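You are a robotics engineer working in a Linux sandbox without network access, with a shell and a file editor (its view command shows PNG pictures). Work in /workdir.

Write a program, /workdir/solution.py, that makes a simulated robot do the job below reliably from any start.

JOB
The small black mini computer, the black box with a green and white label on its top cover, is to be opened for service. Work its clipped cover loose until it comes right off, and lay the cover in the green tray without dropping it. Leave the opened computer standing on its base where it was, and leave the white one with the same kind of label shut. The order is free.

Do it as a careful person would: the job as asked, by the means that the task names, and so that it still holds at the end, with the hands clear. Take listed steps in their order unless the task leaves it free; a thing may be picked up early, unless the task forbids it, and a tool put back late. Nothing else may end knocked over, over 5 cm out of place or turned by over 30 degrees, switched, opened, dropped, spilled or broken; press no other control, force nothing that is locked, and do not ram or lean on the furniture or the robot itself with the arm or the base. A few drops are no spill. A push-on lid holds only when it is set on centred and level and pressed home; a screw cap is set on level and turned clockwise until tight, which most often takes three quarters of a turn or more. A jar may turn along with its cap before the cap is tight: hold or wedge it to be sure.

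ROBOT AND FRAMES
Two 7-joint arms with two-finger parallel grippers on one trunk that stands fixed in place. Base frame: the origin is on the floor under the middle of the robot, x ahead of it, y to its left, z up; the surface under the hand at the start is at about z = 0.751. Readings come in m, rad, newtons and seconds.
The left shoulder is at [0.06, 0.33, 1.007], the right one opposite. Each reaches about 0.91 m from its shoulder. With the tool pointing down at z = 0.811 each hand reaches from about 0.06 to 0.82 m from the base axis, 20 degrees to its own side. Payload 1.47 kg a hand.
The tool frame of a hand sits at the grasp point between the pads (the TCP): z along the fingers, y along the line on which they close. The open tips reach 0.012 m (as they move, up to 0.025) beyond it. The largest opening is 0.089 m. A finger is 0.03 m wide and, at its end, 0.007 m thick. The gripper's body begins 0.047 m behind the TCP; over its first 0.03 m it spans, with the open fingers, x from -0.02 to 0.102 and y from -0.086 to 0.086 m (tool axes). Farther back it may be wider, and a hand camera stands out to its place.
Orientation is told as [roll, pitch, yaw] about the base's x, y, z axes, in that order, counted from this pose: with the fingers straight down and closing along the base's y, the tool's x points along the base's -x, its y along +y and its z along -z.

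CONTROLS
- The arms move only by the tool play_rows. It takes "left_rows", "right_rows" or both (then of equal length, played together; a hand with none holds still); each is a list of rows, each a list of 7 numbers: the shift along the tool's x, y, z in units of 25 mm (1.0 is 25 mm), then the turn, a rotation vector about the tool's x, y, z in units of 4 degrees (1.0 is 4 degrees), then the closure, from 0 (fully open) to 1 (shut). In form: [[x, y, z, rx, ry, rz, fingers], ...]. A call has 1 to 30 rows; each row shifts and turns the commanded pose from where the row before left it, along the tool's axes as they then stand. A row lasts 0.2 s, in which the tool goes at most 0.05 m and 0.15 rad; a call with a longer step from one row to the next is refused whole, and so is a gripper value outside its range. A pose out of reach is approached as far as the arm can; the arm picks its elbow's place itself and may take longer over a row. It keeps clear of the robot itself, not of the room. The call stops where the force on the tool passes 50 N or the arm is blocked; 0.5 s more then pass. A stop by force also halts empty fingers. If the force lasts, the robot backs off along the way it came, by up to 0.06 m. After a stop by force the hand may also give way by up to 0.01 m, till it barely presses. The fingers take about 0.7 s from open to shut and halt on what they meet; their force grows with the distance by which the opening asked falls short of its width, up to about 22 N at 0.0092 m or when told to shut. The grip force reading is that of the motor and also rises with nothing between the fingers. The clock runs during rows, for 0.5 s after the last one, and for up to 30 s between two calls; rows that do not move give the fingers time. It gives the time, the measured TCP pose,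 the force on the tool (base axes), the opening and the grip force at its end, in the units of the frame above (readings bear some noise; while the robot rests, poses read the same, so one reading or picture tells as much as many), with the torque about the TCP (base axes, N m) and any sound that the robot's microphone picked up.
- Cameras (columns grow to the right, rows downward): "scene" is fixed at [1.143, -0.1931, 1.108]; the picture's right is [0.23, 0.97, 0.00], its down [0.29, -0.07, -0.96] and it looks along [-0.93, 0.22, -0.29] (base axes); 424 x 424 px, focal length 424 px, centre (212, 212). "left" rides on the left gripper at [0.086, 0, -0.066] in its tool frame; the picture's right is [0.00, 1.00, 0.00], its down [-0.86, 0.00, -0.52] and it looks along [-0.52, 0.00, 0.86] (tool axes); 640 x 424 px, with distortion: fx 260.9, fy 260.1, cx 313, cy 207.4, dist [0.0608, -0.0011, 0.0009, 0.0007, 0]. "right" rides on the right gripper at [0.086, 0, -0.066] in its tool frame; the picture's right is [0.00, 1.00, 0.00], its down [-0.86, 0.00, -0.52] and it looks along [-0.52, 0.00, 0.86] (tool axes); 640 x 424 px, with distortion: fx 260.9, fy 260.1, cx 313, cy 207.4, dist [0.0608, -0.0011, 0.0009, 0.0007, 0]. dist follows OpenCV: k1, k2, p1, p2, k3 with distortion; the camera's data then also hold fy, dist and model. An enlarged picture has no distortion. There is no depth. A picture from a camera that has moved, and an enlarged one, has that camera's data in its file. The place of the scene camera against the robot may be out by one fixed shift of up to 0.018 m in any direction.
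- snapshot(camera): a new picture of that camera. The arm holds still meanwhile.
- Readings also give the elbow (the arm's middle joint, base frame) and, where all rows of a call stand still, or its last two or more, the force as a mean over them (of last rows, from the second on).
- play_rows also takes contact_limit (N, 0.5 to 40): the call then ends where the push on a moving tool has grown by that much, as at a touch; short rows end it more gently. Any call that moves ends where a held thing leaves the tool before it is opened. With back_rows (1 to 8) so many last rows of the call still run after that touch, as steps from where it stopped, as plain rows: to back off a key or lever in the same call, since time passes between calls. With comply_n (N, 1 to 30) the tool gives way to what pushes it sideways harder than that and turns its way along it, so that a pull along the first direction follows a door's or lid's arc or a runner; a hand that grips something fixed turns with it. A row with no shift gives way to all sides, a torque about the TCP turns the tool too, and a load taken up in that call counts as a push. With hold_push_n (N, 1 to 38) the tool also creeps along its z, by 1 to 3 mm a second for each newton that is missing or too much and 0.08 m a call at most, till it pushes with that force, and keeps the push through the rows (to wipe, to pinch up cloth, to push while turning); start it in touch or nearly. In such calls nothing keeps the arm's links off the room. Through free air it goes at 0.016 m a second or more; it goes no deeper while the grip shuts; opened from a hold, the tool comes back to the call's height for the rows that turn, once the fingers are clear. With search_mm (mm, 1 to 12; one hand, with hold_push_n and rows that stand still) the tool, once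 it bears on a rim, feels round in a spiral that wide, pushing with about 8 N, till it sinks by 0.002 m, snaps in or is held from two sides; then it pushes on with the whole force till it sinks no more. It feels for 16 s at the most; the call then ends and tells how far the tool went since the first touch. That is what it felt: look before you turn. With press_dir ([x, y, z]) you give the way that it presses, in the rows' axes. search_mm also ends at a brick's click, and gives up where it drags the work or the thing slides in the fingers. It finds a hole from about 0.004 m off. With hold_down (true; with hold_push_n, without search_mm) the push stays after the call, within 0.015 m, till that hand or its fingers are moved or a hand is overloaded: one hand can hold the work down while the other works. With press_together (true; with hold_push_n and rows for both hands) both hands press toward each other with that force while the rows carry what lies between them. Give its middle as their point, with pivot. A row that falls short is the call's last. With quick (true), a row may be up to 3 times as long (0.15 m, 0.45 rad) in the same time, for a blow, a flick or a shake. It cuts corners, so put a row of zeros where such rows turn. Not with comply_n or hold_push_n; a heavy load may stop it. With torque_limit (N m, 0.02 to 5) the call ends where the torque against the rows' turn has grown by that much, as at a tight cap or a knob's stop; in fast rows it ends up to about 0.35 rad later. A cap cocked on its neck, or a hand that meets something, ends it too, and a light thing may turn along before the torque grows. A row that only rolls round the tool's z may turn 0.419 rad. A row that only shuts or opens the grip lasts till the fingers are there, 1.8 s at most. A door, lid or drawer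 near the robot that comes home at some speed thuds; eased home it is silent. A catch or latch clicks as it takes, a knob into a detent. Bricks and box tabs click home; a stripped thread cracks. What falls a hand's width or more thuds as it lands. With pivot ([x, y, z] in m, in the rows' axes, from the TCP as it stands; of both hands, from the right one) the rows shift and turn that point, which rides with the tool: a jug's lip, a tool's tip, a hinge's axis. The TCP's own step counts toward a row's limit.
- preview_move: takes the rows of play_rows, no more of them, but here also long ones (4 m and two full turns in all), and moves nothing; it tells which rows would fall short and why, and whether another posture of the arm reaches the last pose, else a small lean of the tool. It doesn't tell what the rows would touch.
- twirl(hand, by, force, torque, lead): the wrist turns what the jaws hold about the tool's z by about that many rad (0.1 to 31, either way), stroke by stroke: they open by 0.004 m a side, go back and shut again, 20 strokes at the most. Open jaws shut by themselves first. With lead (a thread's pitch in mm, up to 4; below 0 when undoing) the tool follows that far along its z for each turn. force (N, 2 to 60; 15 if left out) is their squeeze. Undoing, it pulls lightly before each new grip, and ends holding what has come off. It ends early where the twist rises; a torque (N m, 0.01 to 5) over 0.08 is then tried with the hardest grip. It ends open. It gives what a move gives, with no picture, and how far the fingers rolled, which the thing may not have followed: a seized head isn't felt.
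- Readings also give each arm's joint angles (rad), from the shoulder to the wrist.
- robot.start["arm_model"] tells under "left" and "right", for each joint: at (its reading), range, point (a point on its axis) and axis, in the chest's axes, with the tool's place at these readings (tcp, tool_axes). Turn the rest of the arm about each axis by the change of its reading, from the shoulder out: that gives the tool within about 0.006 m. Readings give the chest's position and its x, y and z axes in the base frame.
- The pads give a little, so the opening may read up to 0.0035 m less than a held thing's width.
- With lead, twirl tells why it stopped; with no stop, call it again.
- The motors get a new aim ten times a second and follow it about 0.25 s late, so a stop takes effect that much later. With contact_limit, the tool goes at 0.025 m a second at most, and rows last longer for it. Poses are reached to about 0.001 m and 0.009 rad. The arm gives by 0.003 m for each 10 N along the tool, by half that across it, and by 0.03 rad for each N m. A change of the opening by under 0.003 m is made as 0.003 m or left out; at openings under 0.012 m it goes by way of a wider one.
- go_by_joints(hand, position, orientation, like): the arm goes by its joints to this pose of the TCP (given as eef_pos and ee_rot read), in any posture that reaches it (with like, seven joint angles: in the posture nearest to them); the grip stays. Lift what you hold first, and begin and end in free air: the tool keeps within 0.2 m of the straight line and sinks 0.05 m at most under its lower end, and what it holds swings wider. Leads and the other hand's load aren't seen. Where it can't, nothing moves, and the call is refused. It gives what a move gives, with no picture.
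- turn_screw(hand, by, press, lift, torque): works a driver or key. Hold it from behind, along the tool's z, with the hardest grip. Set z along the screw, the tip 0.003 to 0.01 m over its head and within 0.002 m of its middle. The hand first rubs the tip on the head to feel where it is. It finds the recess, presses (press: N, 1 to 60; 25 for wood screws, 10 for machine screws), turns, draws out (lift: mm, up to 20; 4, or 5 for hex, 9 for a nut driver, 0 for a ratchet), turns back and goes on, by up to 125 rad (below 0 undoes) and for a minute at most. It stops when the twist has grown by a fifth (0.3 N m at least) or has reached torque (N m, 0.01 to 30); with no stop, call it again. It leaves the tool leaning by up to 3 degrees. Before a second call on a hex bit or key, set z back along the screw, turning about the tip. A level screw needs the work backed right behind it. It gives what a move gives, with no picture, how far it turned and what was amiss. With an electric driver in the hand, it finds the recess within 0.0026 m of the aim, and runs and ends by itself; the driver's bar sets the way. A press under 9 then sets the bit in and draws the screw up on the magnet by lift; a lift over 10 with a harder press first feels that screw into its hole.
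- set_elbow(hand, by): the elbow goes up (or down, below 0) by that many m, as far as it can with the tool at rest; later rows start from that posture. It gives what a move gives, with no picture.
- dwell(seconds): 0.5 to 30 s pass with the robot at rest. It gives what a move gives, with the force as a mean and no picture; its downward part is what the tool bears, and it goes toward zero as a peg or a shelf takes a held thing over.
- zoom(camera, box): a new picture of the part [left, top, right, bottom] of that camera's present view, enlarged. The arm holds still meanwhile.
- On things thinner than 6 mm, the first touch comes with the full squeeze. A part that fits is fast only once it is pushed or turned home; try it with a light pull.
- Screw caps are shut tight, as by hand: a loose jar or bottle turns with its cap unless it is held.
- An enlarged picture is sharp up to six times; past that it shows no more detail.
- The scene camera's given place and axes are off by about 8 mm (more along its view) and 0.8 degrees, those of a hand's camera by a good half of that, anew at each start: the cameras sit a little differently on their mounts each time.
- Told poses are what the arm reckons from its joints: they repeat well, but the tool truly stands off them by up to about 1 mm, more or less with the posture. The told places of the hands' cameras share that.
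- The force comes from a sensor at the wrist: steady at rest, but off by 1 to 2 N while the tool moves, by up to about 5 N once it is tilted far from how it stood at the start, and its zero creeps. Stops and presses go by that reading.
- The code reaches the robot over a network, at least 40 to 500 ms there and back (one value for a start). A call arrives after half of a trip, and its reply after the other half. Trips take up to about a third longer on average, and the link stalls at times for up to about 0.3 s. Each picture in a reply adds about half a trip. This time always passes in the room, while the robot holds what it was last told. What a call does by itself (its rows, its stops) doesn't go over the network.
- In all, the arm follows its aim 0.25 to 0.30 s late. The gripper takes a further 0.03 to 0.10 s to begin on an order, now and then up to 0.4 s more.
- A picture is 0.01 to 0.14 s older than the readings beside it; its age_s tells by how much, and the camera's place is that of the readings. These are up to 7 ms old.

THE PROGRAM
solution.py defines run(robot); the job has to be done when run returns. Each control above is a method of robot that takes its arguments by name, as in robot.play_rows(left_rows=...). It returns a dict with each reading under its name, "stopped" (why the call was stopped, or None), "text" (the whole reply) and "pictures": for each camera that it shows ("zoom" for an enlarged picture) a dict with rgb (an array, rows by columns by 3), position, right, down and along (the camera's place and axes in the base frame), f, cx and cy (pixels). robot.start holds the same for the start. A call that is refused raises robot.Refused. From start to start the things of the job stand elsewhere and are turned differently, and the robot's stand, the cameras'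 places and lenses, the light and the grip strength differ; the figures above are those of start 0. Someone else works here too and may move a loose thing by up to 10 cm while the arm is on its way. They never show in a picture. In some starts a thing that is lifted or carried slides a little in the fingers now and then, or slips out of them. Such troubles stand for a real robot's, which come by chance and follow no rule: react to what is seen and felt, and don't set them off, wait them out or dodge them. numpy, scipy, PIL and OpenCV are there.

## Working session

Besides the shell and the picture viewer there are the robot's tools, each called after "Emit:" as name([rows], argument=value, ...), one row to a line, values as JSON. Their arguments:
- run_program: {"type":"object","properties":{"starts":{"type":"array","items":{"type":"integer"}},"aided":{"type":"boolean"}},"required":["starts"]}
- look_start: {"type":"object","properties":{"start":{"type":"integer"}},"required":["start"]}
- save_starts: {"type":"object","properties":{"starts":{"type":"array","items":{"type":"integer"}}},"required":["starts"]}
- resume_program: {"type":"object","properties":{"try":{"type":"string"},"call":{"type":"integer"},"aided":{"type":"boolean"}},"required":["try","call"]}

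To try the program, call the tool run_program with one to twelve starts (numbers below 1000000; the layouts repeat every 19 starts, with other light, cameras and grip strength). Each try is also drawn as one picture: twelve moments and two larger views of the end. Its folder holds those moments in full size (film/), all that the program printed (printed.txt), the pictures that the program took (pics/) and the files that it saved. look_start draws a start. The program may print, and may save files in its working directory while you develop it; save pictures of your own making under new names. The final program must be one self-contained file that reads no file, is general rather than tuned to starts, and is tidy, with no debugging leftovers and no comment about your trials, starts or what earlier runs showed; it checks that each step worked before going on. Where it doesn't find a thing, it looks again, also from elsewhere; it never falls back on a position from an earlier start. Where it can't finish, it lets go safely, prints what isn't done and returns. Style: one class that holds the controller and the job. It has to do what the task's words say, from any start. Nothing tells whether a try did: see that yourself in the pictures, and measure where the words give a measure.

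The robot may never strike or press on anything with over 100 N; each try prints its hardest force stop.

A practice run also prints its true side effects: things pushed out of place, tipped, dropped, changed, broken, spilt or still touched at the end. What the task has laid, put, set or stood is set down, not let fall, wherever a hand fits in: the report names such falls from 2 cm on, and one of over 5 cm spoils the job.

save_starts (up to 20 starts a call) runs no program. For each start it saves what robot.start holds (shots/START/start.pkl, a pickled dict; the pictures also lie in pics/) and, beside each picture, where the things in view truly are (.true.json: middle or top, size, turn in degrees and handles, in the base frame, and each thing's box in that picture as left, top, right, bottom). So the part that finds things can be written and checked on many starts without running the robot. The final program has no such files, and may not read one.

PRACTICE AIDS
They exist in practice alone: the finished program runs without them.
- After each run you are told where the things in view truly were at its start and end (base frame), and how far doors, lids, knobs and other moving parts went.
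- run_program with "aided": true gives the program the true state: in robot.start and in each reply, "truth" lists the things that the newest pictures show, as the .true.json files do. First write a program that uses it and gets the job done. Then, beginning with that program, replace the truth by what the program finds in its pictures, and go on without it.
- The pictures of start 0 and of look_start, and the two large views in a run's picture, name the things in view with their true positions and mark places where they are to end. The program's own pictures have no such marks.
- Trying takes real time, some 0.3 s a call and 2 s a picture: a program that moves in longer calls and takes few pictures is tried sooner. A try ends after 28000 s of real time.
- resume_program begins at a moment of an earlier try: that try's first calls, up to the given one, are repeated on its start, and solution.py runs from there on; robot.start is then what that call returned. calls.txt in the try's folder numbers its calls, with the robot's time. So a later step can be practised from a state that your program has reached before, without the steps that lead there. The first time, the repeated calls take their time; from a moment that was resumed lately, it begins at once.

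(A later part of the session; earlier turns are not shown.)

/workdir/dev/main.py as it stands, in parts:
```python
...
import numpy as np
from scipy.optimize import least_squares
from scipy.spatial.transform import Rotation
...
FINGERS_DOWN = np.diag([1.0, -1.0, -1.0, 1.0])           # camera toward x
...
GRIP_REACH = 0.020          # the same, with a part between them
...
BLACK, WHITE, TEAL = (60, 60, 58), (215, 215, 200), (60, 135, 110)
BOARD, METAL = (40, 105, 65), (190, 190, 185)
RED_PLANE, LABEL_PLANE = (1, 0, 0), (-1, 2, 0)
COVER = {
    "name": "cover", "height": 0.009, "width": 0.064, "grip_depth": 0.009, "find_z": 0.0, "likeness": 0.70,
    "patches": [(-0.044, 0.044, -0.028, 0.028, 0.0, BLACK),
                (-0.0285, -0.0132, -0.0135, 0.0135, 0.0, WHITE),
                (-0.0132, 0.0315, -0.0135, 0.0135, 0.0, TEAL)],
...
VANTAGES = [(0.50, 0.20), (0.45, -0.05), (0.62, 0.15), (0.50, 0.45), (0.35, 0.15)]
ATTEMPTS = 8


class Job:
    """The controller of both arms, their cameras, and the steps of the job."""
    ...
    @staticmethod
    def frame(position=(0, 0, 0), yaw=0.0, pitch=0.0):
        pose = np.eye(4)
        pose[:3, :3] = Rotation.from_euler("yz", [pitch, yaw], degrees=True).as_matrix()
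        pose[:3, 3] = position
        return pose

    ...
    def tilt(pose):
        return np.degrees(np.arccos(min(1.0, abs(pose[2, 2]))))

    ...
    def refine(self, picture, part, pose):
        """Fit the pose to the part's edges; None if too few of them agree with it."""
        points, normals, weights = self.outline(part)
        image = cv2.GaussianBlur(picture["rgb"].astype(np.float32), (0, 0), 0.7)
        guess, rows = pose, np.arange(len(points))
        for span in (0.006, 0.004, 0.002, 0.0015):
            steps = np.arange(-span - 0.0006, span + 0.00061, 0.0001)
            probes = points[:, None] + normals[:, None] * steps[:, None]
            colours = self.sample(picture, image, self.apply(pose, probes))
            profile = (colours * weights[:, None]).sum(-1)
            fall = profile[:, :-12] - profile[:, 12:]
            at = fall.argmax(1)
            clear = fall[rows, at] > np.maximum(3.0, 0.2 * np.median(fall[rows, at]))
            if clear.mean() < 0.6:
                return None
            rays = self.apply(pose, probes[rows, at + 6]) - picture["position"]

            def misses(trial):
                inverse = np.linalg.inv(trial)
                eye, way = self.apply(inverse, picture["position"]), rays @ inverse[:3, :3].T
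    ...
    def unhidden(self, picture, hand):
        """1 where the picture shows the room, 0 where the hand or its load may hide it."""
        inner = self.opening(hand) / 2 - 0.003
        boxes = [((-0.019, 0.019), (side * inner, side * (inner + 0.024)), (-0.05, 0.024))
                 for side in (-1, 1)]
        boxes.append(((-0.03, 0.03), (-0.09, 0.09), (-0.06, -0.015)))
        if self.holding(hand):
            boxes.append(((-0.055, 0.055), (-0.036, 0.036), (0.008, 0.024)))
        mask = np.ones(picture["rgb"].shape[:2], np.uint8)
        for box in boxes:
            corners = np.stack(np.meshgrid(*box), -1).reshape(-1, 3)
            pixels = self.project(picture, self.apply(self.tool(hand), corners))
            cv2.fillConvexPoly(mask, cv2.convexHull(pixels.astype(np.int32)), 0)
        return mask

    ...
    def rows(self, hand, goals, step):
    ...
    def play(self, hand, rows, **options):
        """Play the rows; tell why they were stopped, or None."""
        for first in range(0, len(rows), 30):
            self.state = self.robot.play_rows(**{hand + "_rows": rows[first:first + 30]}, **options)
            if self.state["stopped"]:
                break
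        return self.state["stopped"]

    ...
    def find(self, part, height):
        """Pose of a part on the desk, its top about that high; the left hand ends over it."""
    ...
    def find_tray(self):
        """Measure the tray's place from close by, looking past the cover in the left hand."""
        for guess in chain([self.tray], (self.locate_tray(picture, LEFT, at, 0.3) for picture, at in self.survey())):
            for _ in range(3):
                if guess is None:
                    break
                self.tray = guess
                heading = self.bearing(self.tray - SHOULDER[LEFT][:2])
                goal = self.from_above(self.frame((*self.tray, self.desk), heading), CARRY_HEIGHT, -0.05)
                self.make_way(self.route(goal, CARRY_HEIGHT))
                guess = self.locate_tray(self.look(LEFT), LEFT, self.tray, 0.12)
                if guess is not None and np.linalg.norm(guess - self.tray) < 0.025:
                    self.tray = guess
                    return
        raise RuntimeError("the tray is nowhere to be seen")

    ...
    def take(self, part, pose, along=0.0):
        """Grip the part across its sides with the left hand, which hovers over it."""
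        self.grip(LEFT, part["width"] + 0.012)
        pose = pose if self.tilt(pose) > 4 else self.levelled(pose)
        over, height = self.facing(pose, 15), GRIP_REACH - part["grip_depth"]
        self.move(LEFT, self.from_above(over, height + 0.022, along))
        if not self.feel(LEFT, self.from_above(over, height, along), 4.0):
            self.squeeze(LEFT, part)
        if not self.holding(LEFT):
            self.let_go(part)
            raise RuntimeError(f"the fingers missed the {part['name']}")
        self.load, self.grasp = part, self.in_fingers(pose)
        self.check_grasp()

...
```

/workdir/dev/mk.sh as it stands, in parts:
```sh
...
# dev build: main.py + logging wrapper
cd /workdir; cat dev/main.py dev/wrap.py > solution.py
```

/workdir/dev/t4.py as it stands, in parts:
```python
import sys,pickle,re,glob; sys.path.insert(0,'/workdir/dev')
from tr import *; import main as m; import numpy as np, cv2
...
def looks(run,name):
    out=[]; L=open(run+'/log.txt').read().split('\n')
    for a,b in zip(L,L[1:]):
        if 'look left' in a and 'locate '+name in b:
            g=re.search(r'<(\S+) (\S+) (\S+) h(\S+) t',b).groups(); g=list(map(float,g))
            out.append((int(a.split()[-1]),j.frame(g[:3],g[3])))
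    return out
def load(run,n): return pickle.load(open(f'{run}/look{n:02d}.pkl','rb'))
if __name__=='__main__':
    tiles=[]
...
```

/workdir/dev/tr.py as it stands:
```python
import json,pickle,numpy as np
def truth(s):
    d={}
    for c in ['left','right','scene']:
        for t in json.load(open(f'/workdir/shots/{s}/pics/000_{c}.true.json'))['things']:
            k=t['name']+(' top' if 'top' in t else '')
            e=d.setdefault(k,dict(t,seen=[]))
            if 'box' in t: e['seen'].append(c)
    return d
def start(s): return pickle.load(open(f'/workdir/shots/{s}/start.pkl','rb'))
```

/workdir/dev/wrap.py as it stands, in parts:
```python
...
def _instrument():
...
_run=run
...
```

```bash
cd /workdir; python3 - <<'E'
s=open('dev/main.py').read()
def rep(a,b):
    global s
    assert s.count(a)==1,a
    s=s.replace(a,b)
rep('''            steps = np.arange(-span - 0.0006, span + 0.00061, 0.0001)
''','''            steps = np.arange(-span - 0.0006, span + 0.00361, 0.0001)
''')
rep('''            fall = profile[:, :-12] - profile[:, 12:]
''','''            beyond = sliding_window_view(profile[:, 12:], 31, axis=1)
            fall = profile[:, :-42] - (1-MIX)*beyond[..., 0] - MIX*beyond.max(-1)
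''')
rep('for span in (0.006, 0.004, 0.002, 0.0015):','for span in SPANS:')
rep('ATTEMPTS = 8','ATTEMPTS = 8\nMIX=0.5\nSPANS=(0.006, 0.004, 0.002, 0.0015)')
rep('from scipy.optimize','from numpy.lib.stride_tricks import sliding_window_view\nfrom scipy.optimize')
open('dev/main.py','w').write(s)
E
cat > dev/t7.py <<'E'
import sys; sys.path.insert(0,'/workdir/dev')
from t4 import *
from multiprocessing import Pool
cv2.setNumThreads(1)
def cases():
    C=[]
    for run in sorted(glob.glob('runs/01[2-9]_*')+glob.glob('runs/0[2-9]*_*')):
        try: L=open(run+'/log.txt').read().split('\n')
        except: continue
        k=0
        for z,a,b in zip(L,L[1:],L[2:]):
            if 'look left' in a and re.search('locate (cover|base)',b) and k<16:
                k+=1; n=int(a.split()[-1]); part=m.COVER if 'cover' in b else m.BASE
                if 'check_grasp' in z and part is m.COVER:
                    e=load(run,n)[1]@j.frame((0,0,0.011))@m.FINGERS_DOWN; kind='hand'
                else:
                    g=re.findall(r'<(\S+) (\S+) (\S+) h(\S+) t',b)[-1]; g=list(map(float,g)); e=j.frame(g[:3],g[3]); kind='hover' if part is m.COVER else 'base'
                C.append((run,n,kind,e))
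    return C
def edges(w):
    return [(-0.0285,-0.0132,-0.0135,0.0135,0.0,m.RED_PLANE,'xXyY'),(-0.0132,0.0315,-0.0135,0.0135,0.0,w,'XyY')]
def job(a):
    (run,n,kind,e),(mix,spans,w),seed=a
    m.MIX=mix; m.SPANS=spans; part=m.BASE if kind=='base' else dict(m.COVER,edges=edges(w)) if w else m.COVER
    p=load(run,n)[0]; rng=np.random.default_rng(seed)
    ray=e[:3,3]-p['position']; ray/=np.linalg.norm(ray)
    g=j.frame(ray*rng.uniform(-0.012,0.012))@e@j.frame((*rng.uniform(-0.002,0.002,2),0),rng.uniform(-5,5))
    q=j.refine(p,part,g)
    return kind,(None if q is None else (np.linalg.inv(e)@q))
if __name__=='__main__':
    C=cases(); W=(0.006,0.004,0.002,0.0015); N=(0.004,0.003,0.002,0.0015)
    for v in eval(sys.argv[1]):
        R=Pool(2).map(job,[(c,v,i) for i,c in enumerate(C)]); out=str(v)
        for kind in('hover','hand','base'):
            Q=[q for k,q in R if k==kind]; D=np.array([[*q[:3,3]*1000,j.tilt(q)] for q in Q if q is not None])
            out+=f'\n    {kind} n={len(Q)} none={sum(q is None for q in Q)} bad={(np.linalg.norm(D[:,:3],axis=1)>4.5).sum()} mean={D.mean(0).round(1)} sd={D.std(0).round(1)}'
        print(out,flush=True)
E
time python3 dev/t7.py "[(0,W,None),(0.5,W,None),(0.5,W,(-1.4,2,0)),(0.5,W,(-1.7,2,0)),(0.5,W,(-2,2,0)),(0.8,W,(-1.5,2,0)),(0.5,N,(-1.5,2,0))]"
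```

```text
(0, (0.006, 0.004, 0.002, 0.0015), None)
    hover n=101 none=0 bad=0 mean=[0.  0.  0.  0.6] sd=[0.1 0.  0.1 0.4]
    hand n=83 none=5 bad=2 mean=[-0.6  1.  -1.   0.8] sd=[2.2 0.6 2.3 1.6]
    base n=80 none=0 bad=0 mean=[-0.   0.  -0.1  0.7] sd=[0.1 0.1 0.3 0.3]
(0.5, (0.006, 0.004, 0.002, 0.0015), None)
    hover n=101 none=0 bad=0 mean=[0.  0.  0.1 0.6] sd=[0.1 0.1 0.1 0.4]
    hand n=83 none=5 bad=0 mean=[-0.3  1.1 -0.7  0.5] sd=[0.6 0.4 1.1 0.4]
    base n=80 none=0 bad=0 mean=[-0.   0.  -0.1  0.7] sd=[0.1 0.1 0.3 0.3]
(0.5, (0.006, 0.004, 0.002, 0.0015), (-1.4, 2, 0))
    hover n=101 none=0 bad=0 mean=[-0.   0.   0.   0.6] sd=[0.1 0.1 0.2 0.3]
    hand n=83 none=0 bad=0 mean=[-0.3  1.1 -0.7  0.5] sd=[0.6 0.4 1.1 0.3]
    base n=80 none=0 bad=0 mean=[-0.   0.  -0.1  0.7] sd=[0.1 0.1 0.3 0.3]
(0.5, (0.006, 0.004, 0.002, 0.0015), (-1.7, 2, 0))
    hover n=101 none=0 bad=0 mean=[-0.  -0.  -0.1  0.6] sd=[0.1 0.1 0.2 0.3]
    hand n=83 none=0 bad=0 mean=[-0.3  1.1 -0.7  0.5] sd=[0.6 0.4 1.1 0.3]
    base n=80 none=0 bad=0 mean=[-0.   0.  -0.1  0.7] sd=[0.1 0.1 0.3 0.3]
(0.5, (0.006, 0.004, 0.002, 0.0015), (-2, 2, 0))
    hover n=101 none=0 bad=0 mean=[-0.1  0.  -0.1  0.6] sd=[0.1 0.1 0.2 0.3]
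    hand n=83 none=0 bad=0 mean=[-0.3  1.1 -0.7  0.5] sd=[0.6 0.4 1.1 0.3]
    base n=80 none=0 bad=0 mean=[-0.   0.  -0.1  0.7] sd=[0.1 0.1 0.3 0.3]
(0.8, (0.006, 0.004, 0.002, 0.0015), (-1.5, 2, 0))
    hover n=101 none=0 bad=0 mean=[-0.   0.  -0.   0.6] sd=[0.1 0.1 0.2 0.3]
    hand n=83 none=0 bad=0 mean=[-0.3  1.1 -0.7  0.5] sd=[0.6 0.4 1.1 0.3]
    base n=80 none=0 bad=0 mean=[-0.   0.  -0.1  0.7] sd=[0.1 0.1 0.3 0.3]
(0.5, (0.004, 0.003, 0.002, 0.0015), (-1.5, 2, 0))
    hover n=101 none=0 bad=0 mean=[-0.  -0.  -0.   0.6] sd=[0.1 0.1 0.2 0.3]
    hand n=83 none=0 bad=0 mean=[-0.3  1.1 -0.7  0.5] sd=[0.6 0.4 1.1 0.3]
    base n=80 none=0 bad=0 mean=[-0.   0.  -0.1  0.7] sd=[0.1 0.1 0.3 0.3]
real	0m30.183s
user	0m53.797s
sys	0m4.545s
```

```bash
cd /workdir; python3 - <<'E'
s=open('dev/main.py').read()
def rep(a,b):
    global s
    assert s.count(a)==1,a
    s=s.replace(a,b)
def between(a,b,new):
    global s
    i=s.index(a); k=s.index(b,i); s=s[:i]+new+s[k:]
rep('\nMIX=0.5\nSPANS=(0.006, 0.004, 0.002, 0.0015)','')
rep('in SPANS:','in (0.006, 0.004, 0.002, 0.0015):')
rep('''            beyond = sliding_window_view(profile[:, 12:], 31, axis=1)
            fall = profile[:, :-42] - (1-MIX)*beyond[..., 0] - MIX*beyond.max(-1)
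''','''            # An edge is a fall over 1.2 mm that, unlike the print on a label, lasts for 3 mm more.
            beyond = sliding_window_view(profile[:, 12:], 31, axis=1)
            fall = profile[:, :-42] - (beyond[..., 0] + beyond.max(-1)) / 2
''')
rep('RED_PLANE, LABEL_PLANE = (1, 0, 0), (-1, 2, 0)','RED_PLANE, TEAL_PLANE = (1, 0, 0), (-1.6, 2, 0)')
between('                (-0.0285, -0.0132, -0.0135','}\nBASE','''                (-0.0285, -0.0132, -0.0124, 0.0146, 0.0, WHITE),
                (-0.0132, 0.0315, -0.0124, 0.0146, 0.0, TEAL)],
    "edges": [(-0.0285, -0.0132, -0.0124, 0.0146, 0.0, RED_PLANE, "xXyY"),
              (-0.0132, 0.0315, -0.0124, 0.0146, 0.0, TEAL_PLANE, "XyY")],
''')
rep('CARRY_HEIGHT, -0.05)','CARRY_HEIGHT, -0.035)')
rep('((-0.055, 0.055), (-0.036, 0.036), (0.008, 0.024))','((-0.05, 0.05), (-0.035, 0.035), (0.010, 0.020))')
rep('"likeness": 0.70','"likeness": 0.68')
open('dev/main.py','w').write(s)
E
python3 - <<'E'
import sys,re,glob; sys.path.insert(0,'/workdir/dev')
from t4 import *
for d in sorted(glob.glob('/workdir/runs/01[36]_*')):
    L=open(d+'/log.txt').read()
    g=re.search(r'> take cover <(\S+) (\S+) (\S+)',L).groups(); b=re.findall(r'locate base .*-> <(\S+) (\S+) (\S+)',L)
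    s=int(d.split('start')[1])%19; c=truth(s)['black computer lid']['centre']
    print(d[-12:],((np.array(g,float)-[c[0],c[1],0.7785])*1000).round(1), b and ((np.array(b[-1],float)-[c[0],c[1],0.773])*1000).round(1))
E
sed -n 1,75p dev/main.py
```

```text
013_start101 [ 0.1  0.9 -2.3] [1.2 1.3 0.8]
013_start102 [-0.1 -0.6 -1.5] []
013_start103 [ 1.   0.3 -0.5] [0.6 0.3 1.8]
013_start104 [-0.7  2.1 -2.2] [-0.8  1.6 -0.7]
013_start105 [-0.6  0.9 -0.6] [-0.5  0.7  1.3]
013_start106 [ 0.5  0.1 -1.5] [-0.5  0.   0. ]
013_start107 [ 1.   1.6 -0.3] [0.6 2.  2.1]
013_start108 [ 0.1  1.7 -0.6] [1.5 1.9 1.9]
016_start102 [ 0.1 -0.7 -1.4] [ 0.8 -1.6  0.2]
6_start23456 [-0.6  0.7 -1. ] [ 0.2 -0.2  1.7]
_start314159 [-1.   0.6 -1.3] [-0.5  1.2  1.8]
16_start5001 [-0.4  1.8 -0.9] [-0.5  2.3  1.8]
_start600613 [-0.7  1.6 -2.1] [0.5 2.  0.6]
6_start77777 [-0.4  2.  -1. ] [-1.1  2.5  0.5]
_start828282 [-1.2  1.5 -1.2] [-1.   1.2  0.1]
_start999001 [-0.2  0.7 -1.3] [0.6 0.9 0.8]
"""Open the black mini computer and lay its cover in the green tray.

The computer is too light to stay put under a pull, and too low for a finger to
take its base alone on the desk. So the left hand lifts it by the cover, the
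right hand clamps the base from the side, and the left hand pulls the cover off,
lays it in the tray, takes the base over and sets it back in its place.

Poses are 4 x 4 matrices in the base frame. A part's frame lies in the middle of
its top, with x toward the ports and z up. Lengths are in m, angles in degrees.
"""
from itertools import chain

import cv2
import numpy as np
from numpy.lib.stride_tricks import sliding_window_view
from scipy.optimize import least_squares
from scipy.spatial.transform import Rotation

LEFT, RIGHT = "left", "right"
SHOULDER = {LEFT: np.array([0.06, 0.33, 1.007]), RIGHT: np.array([0.06, -0.33, 1.007])}
TOOL_AT_ZERO = np.diag([-1.0, 1.0, -1.0])                # tool axes at roll, pitch, yaw 0
FINGERS_DOWN = np.diag([1.0, -1.0, -1.0, 1.0])           # camera toward x
FINGERS_LEVEL = np.array([[0, 0, 1, 0], [0, -1, 0, 0], [1, 0, 0, 0], [0, 0, 0, 1]], float)
FULL_OPENING = 0.089
FINGER_HALF_WIDTH = 0.015
SQUEEZE = 0.044             # opening asked for a firm grip on either part
SHUT_REACH = 0.025          # of the fingertips beyond the TCP, when shut
GRIP_REACH = 0.020          # the same, with a part between them
ARM_LENGTH = 0.695          # from the shoulder to the wrist
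HAND_LENGTH = 0.25          # from the wrist to the TCP
TOP_POSTURE = [0.3, 0.1, 0.0, 1.7, 0.0, 1.3, 0.3]        # left arm, camera on the far side
SIDE_POSTURE = [0.0, 0.6, -0.2, 2.0, 2.5, 1.3, -2.7]     # right arm, wrist above a level hand

DESK_GUESS = 0.751
BOX_HEIGHT = 0.027          # computer with its cover
HALF_LENGTH = 0.047
TRAY_SIDE, TRAY_HEIGHT, TRAY_FLOOR = 0.150, 0.028, 0.002

# A part's look: patches (x0, x1, y0, y1, z, colour) to find it by, and rectangles
# (x0, x1, y0, y1, z, colour weights, sides) whose edges give its exact pose.
BLACK, WHITE, TEAL = (60, 60, 58), (215, 215, 200), (60, 135, 110)
BOARD, METAL = (40, 105, 65), (190, 190, 185)
RED_PLANE, TEAL_PLANE = (1, 0, 0), (-1.6, 2, 0)
COVER = {
    "name": "cover", "height": 0.009, "width": 0.064, "grip_depth": 0.009, "find_z": 0.0, "likeness": 0.68,
    "patches": [(-0.044, 0.044, -0.028, 0.028, 0.0, BLACK),
                (-0.0285, -0.0132, -0.0124, 0.0146, 0.0, WHITE),
                (-0.0132, 0.0315, -0.0124, 0.0146, 0.0, TEAL)],
    "edges": [(-0.0285, -0.0132, -0.0124, 0.0146, 0.0, RED_PLANE, "xXyY"),
              (-0.0132, 0.0315, -0.0124, 0.0146, 0.0, TEAL_PLANE, "XyY")],
}
BASE = {
    "name": "base", "height": 0.022, "width": 0.062, "grip_depth": 0.012, "find_z": -0.010, "likeness": 0.50,
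    "patches": [(-0.046, 0.024, -0.031, 0.031, 0.0, BLACK),
                (-0.041, 0.034, -0.020, 0.026, -0.014, BOARD),
                (0.0035, 0.0135, -0.0052, 0.0098, -0.013, BLACK),
                (0.0243, 0.040, 0.005, 0.0203, -0.0015, METAL),
                (0.0286, 0.037, -0.0197, -0.0047, -0.0065, METAL),
                (-0.0158, -0.0008, -0.0052, 0.0098, -0.012, METAL),
                (-0.0372, -0.0254, -0.0165, -0.0045, -0.013, METAL)],
    "edges": [(0.0243, 0.040, 0.005, 0.0203, -0.0015, RED_PLANE, "xy"),
              (0.0286, 0.038, -0.0197, -0.0047, -0.0065, RED_PLANE, "xyY"),
              (-0.0158, -0.0008, -0.0052, 0.0098, -0.012, RED_PLANE, "xXyY"),
              (-0.0372, -0.0254, -0.0165, -0.0045, -0.013, RED_PLANE, "xXyY")],
}

CLAMP_DROP = 0.012          # of the right fingers' upper edge under the cover's top
CLAMP_SETBACK = 0.022       # of the right TCP from the computer's middle
CLAMP_SKEW = 25.0           # between the right hand and its arm's plane
STANDBY = 0.11              # how far the right hand draws back from the clamp
WORK_HEIGHT = 0.127         # of the cover's top over the desk, while both hands work
CARRY_HEIGHT = 0.17         # of the left TCP over the desk, on the way to the tray
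TRAVEL_HEIGHT = 0.31        # over the desk, clear of tall things
LOOK_HEIGHT = 0.06          # of the TCP over a part, for a close look
VANTAGES = [(0.50, 0.20), (0.45, -0.05), (0.62, 0.15), (0.50, 0.45), (0.35, 0.15)]
```

```bash
cd /workdir; cat > dev/sab.py <<'E'


# ---- dev fault injection (practice only)
import inspect
def _sabotage(robot):
    key=min(KEYS,key=lambda s:np.abs(np.array(KEYS[s])-np.r_[robot.start['left_eef_pos'],robot.start['right_eef_pos']]).sum())
    sc=SCEN.get(key); print('scenario',key,sc)
    if not sc: return
    done=[False]; cnt=[0]
    if sc[0]=='drop':
        _,stack,mover,nth,frac,hand=sc; play=Job.play
        def p(self,h,rows,**o):
            names=[f.function for f in inspect.stack(0)]
            if not done[0] and h==mover and all(s in names for s in stack.split()) and 'move' in names:
                cnt[0]+=1
                if cnt[0]==nth:
                    done[0]=True; play(self,h,rows[:max(1,round(frac*len(rows)))],**o)
                    play(self,hand,[[0]*6+[0.22]]*2); play(self,hand,[[0]*6+[self.closure[hand]]]*2)
                    self.state=dict(self.state,stopped='injected slip'); return 'injected slip'
            return play(self,h,rows,**o)
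        Job.play=p
    if sc[0]=='slide':
        _,name,dx,dz,pitch=sc; take=Job.take
        def t(self,part,pose,along=0.0):
            if done[0] or part['name']!=name: return take(self,part,pose,along)
            done[0]=True; fa=Job.from_above
            Job.from_above=lambda s,pp,hh,al=0.0,turn=0.0: fa(s,pp,hh+dz,al+dx,turn)@s.frame(pitch=pitch)
            take(self,part,pose,along); Job.from_above=fa
            self.grasp=FINGERS_DOWN@self.frame((-along,0,part['grip_depth']-GRIP_REACH))
        Job.take=t
    if sc[0]=='belief':
        _,d=sc; find=Job.find; ft=Job.find_tray
        def f(self,part,height):
            if cnt[0]<2:
                cnt[0]+=1
                if d is None: self.last_seen.clear()
                else: self.last_seen['cover']=self.frame((*d,0))@self.last_seen['cover']
            return find(self,part,height)
        def g(self):
            if not done[0]: self.tray=None if d is None else self.tray+d
            done[0]=True; return ft(self)
        Job.find=f; Job.find_tray=g
_run2=run
def run(robot):
    _instrument(); _sabotage(robot); _run(robot)
E
cat > dev/mksab.py <<'E'
import sys; sys.path.insert(0,'/workdir/dev')
from tr import *
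K={s:list(map(float,[*start(s)['left_eef_pos'],*start(s)['right_eef_pos']])) for s in range(19)}
src=''.join(open('/workdir/dev/'+f).read() for f in('main.py','wrap.py','sab.py'))
open('/workdir/solution.py','w').write(src+f'\nKEYS={K}\nSCEN={sys.argv[1]}\n')
E
python3 dev/mksab.py "{1:('drop','lift','left',1,0.6,'left'),2:('drop','clamp','left',1,0.6,'left'),3:('drop','make_way','left',1,0.5,'left'),4:('drop','make_way','right',1,0.2,'right'),5:('drop','set_base_back set_down','left',1,0.5,'left'),6:('slide','cover',0.007,0.003,7),7:('belief',(0.07,-0.07)),8:('belief',None)}"
```

```text
(no output)
```

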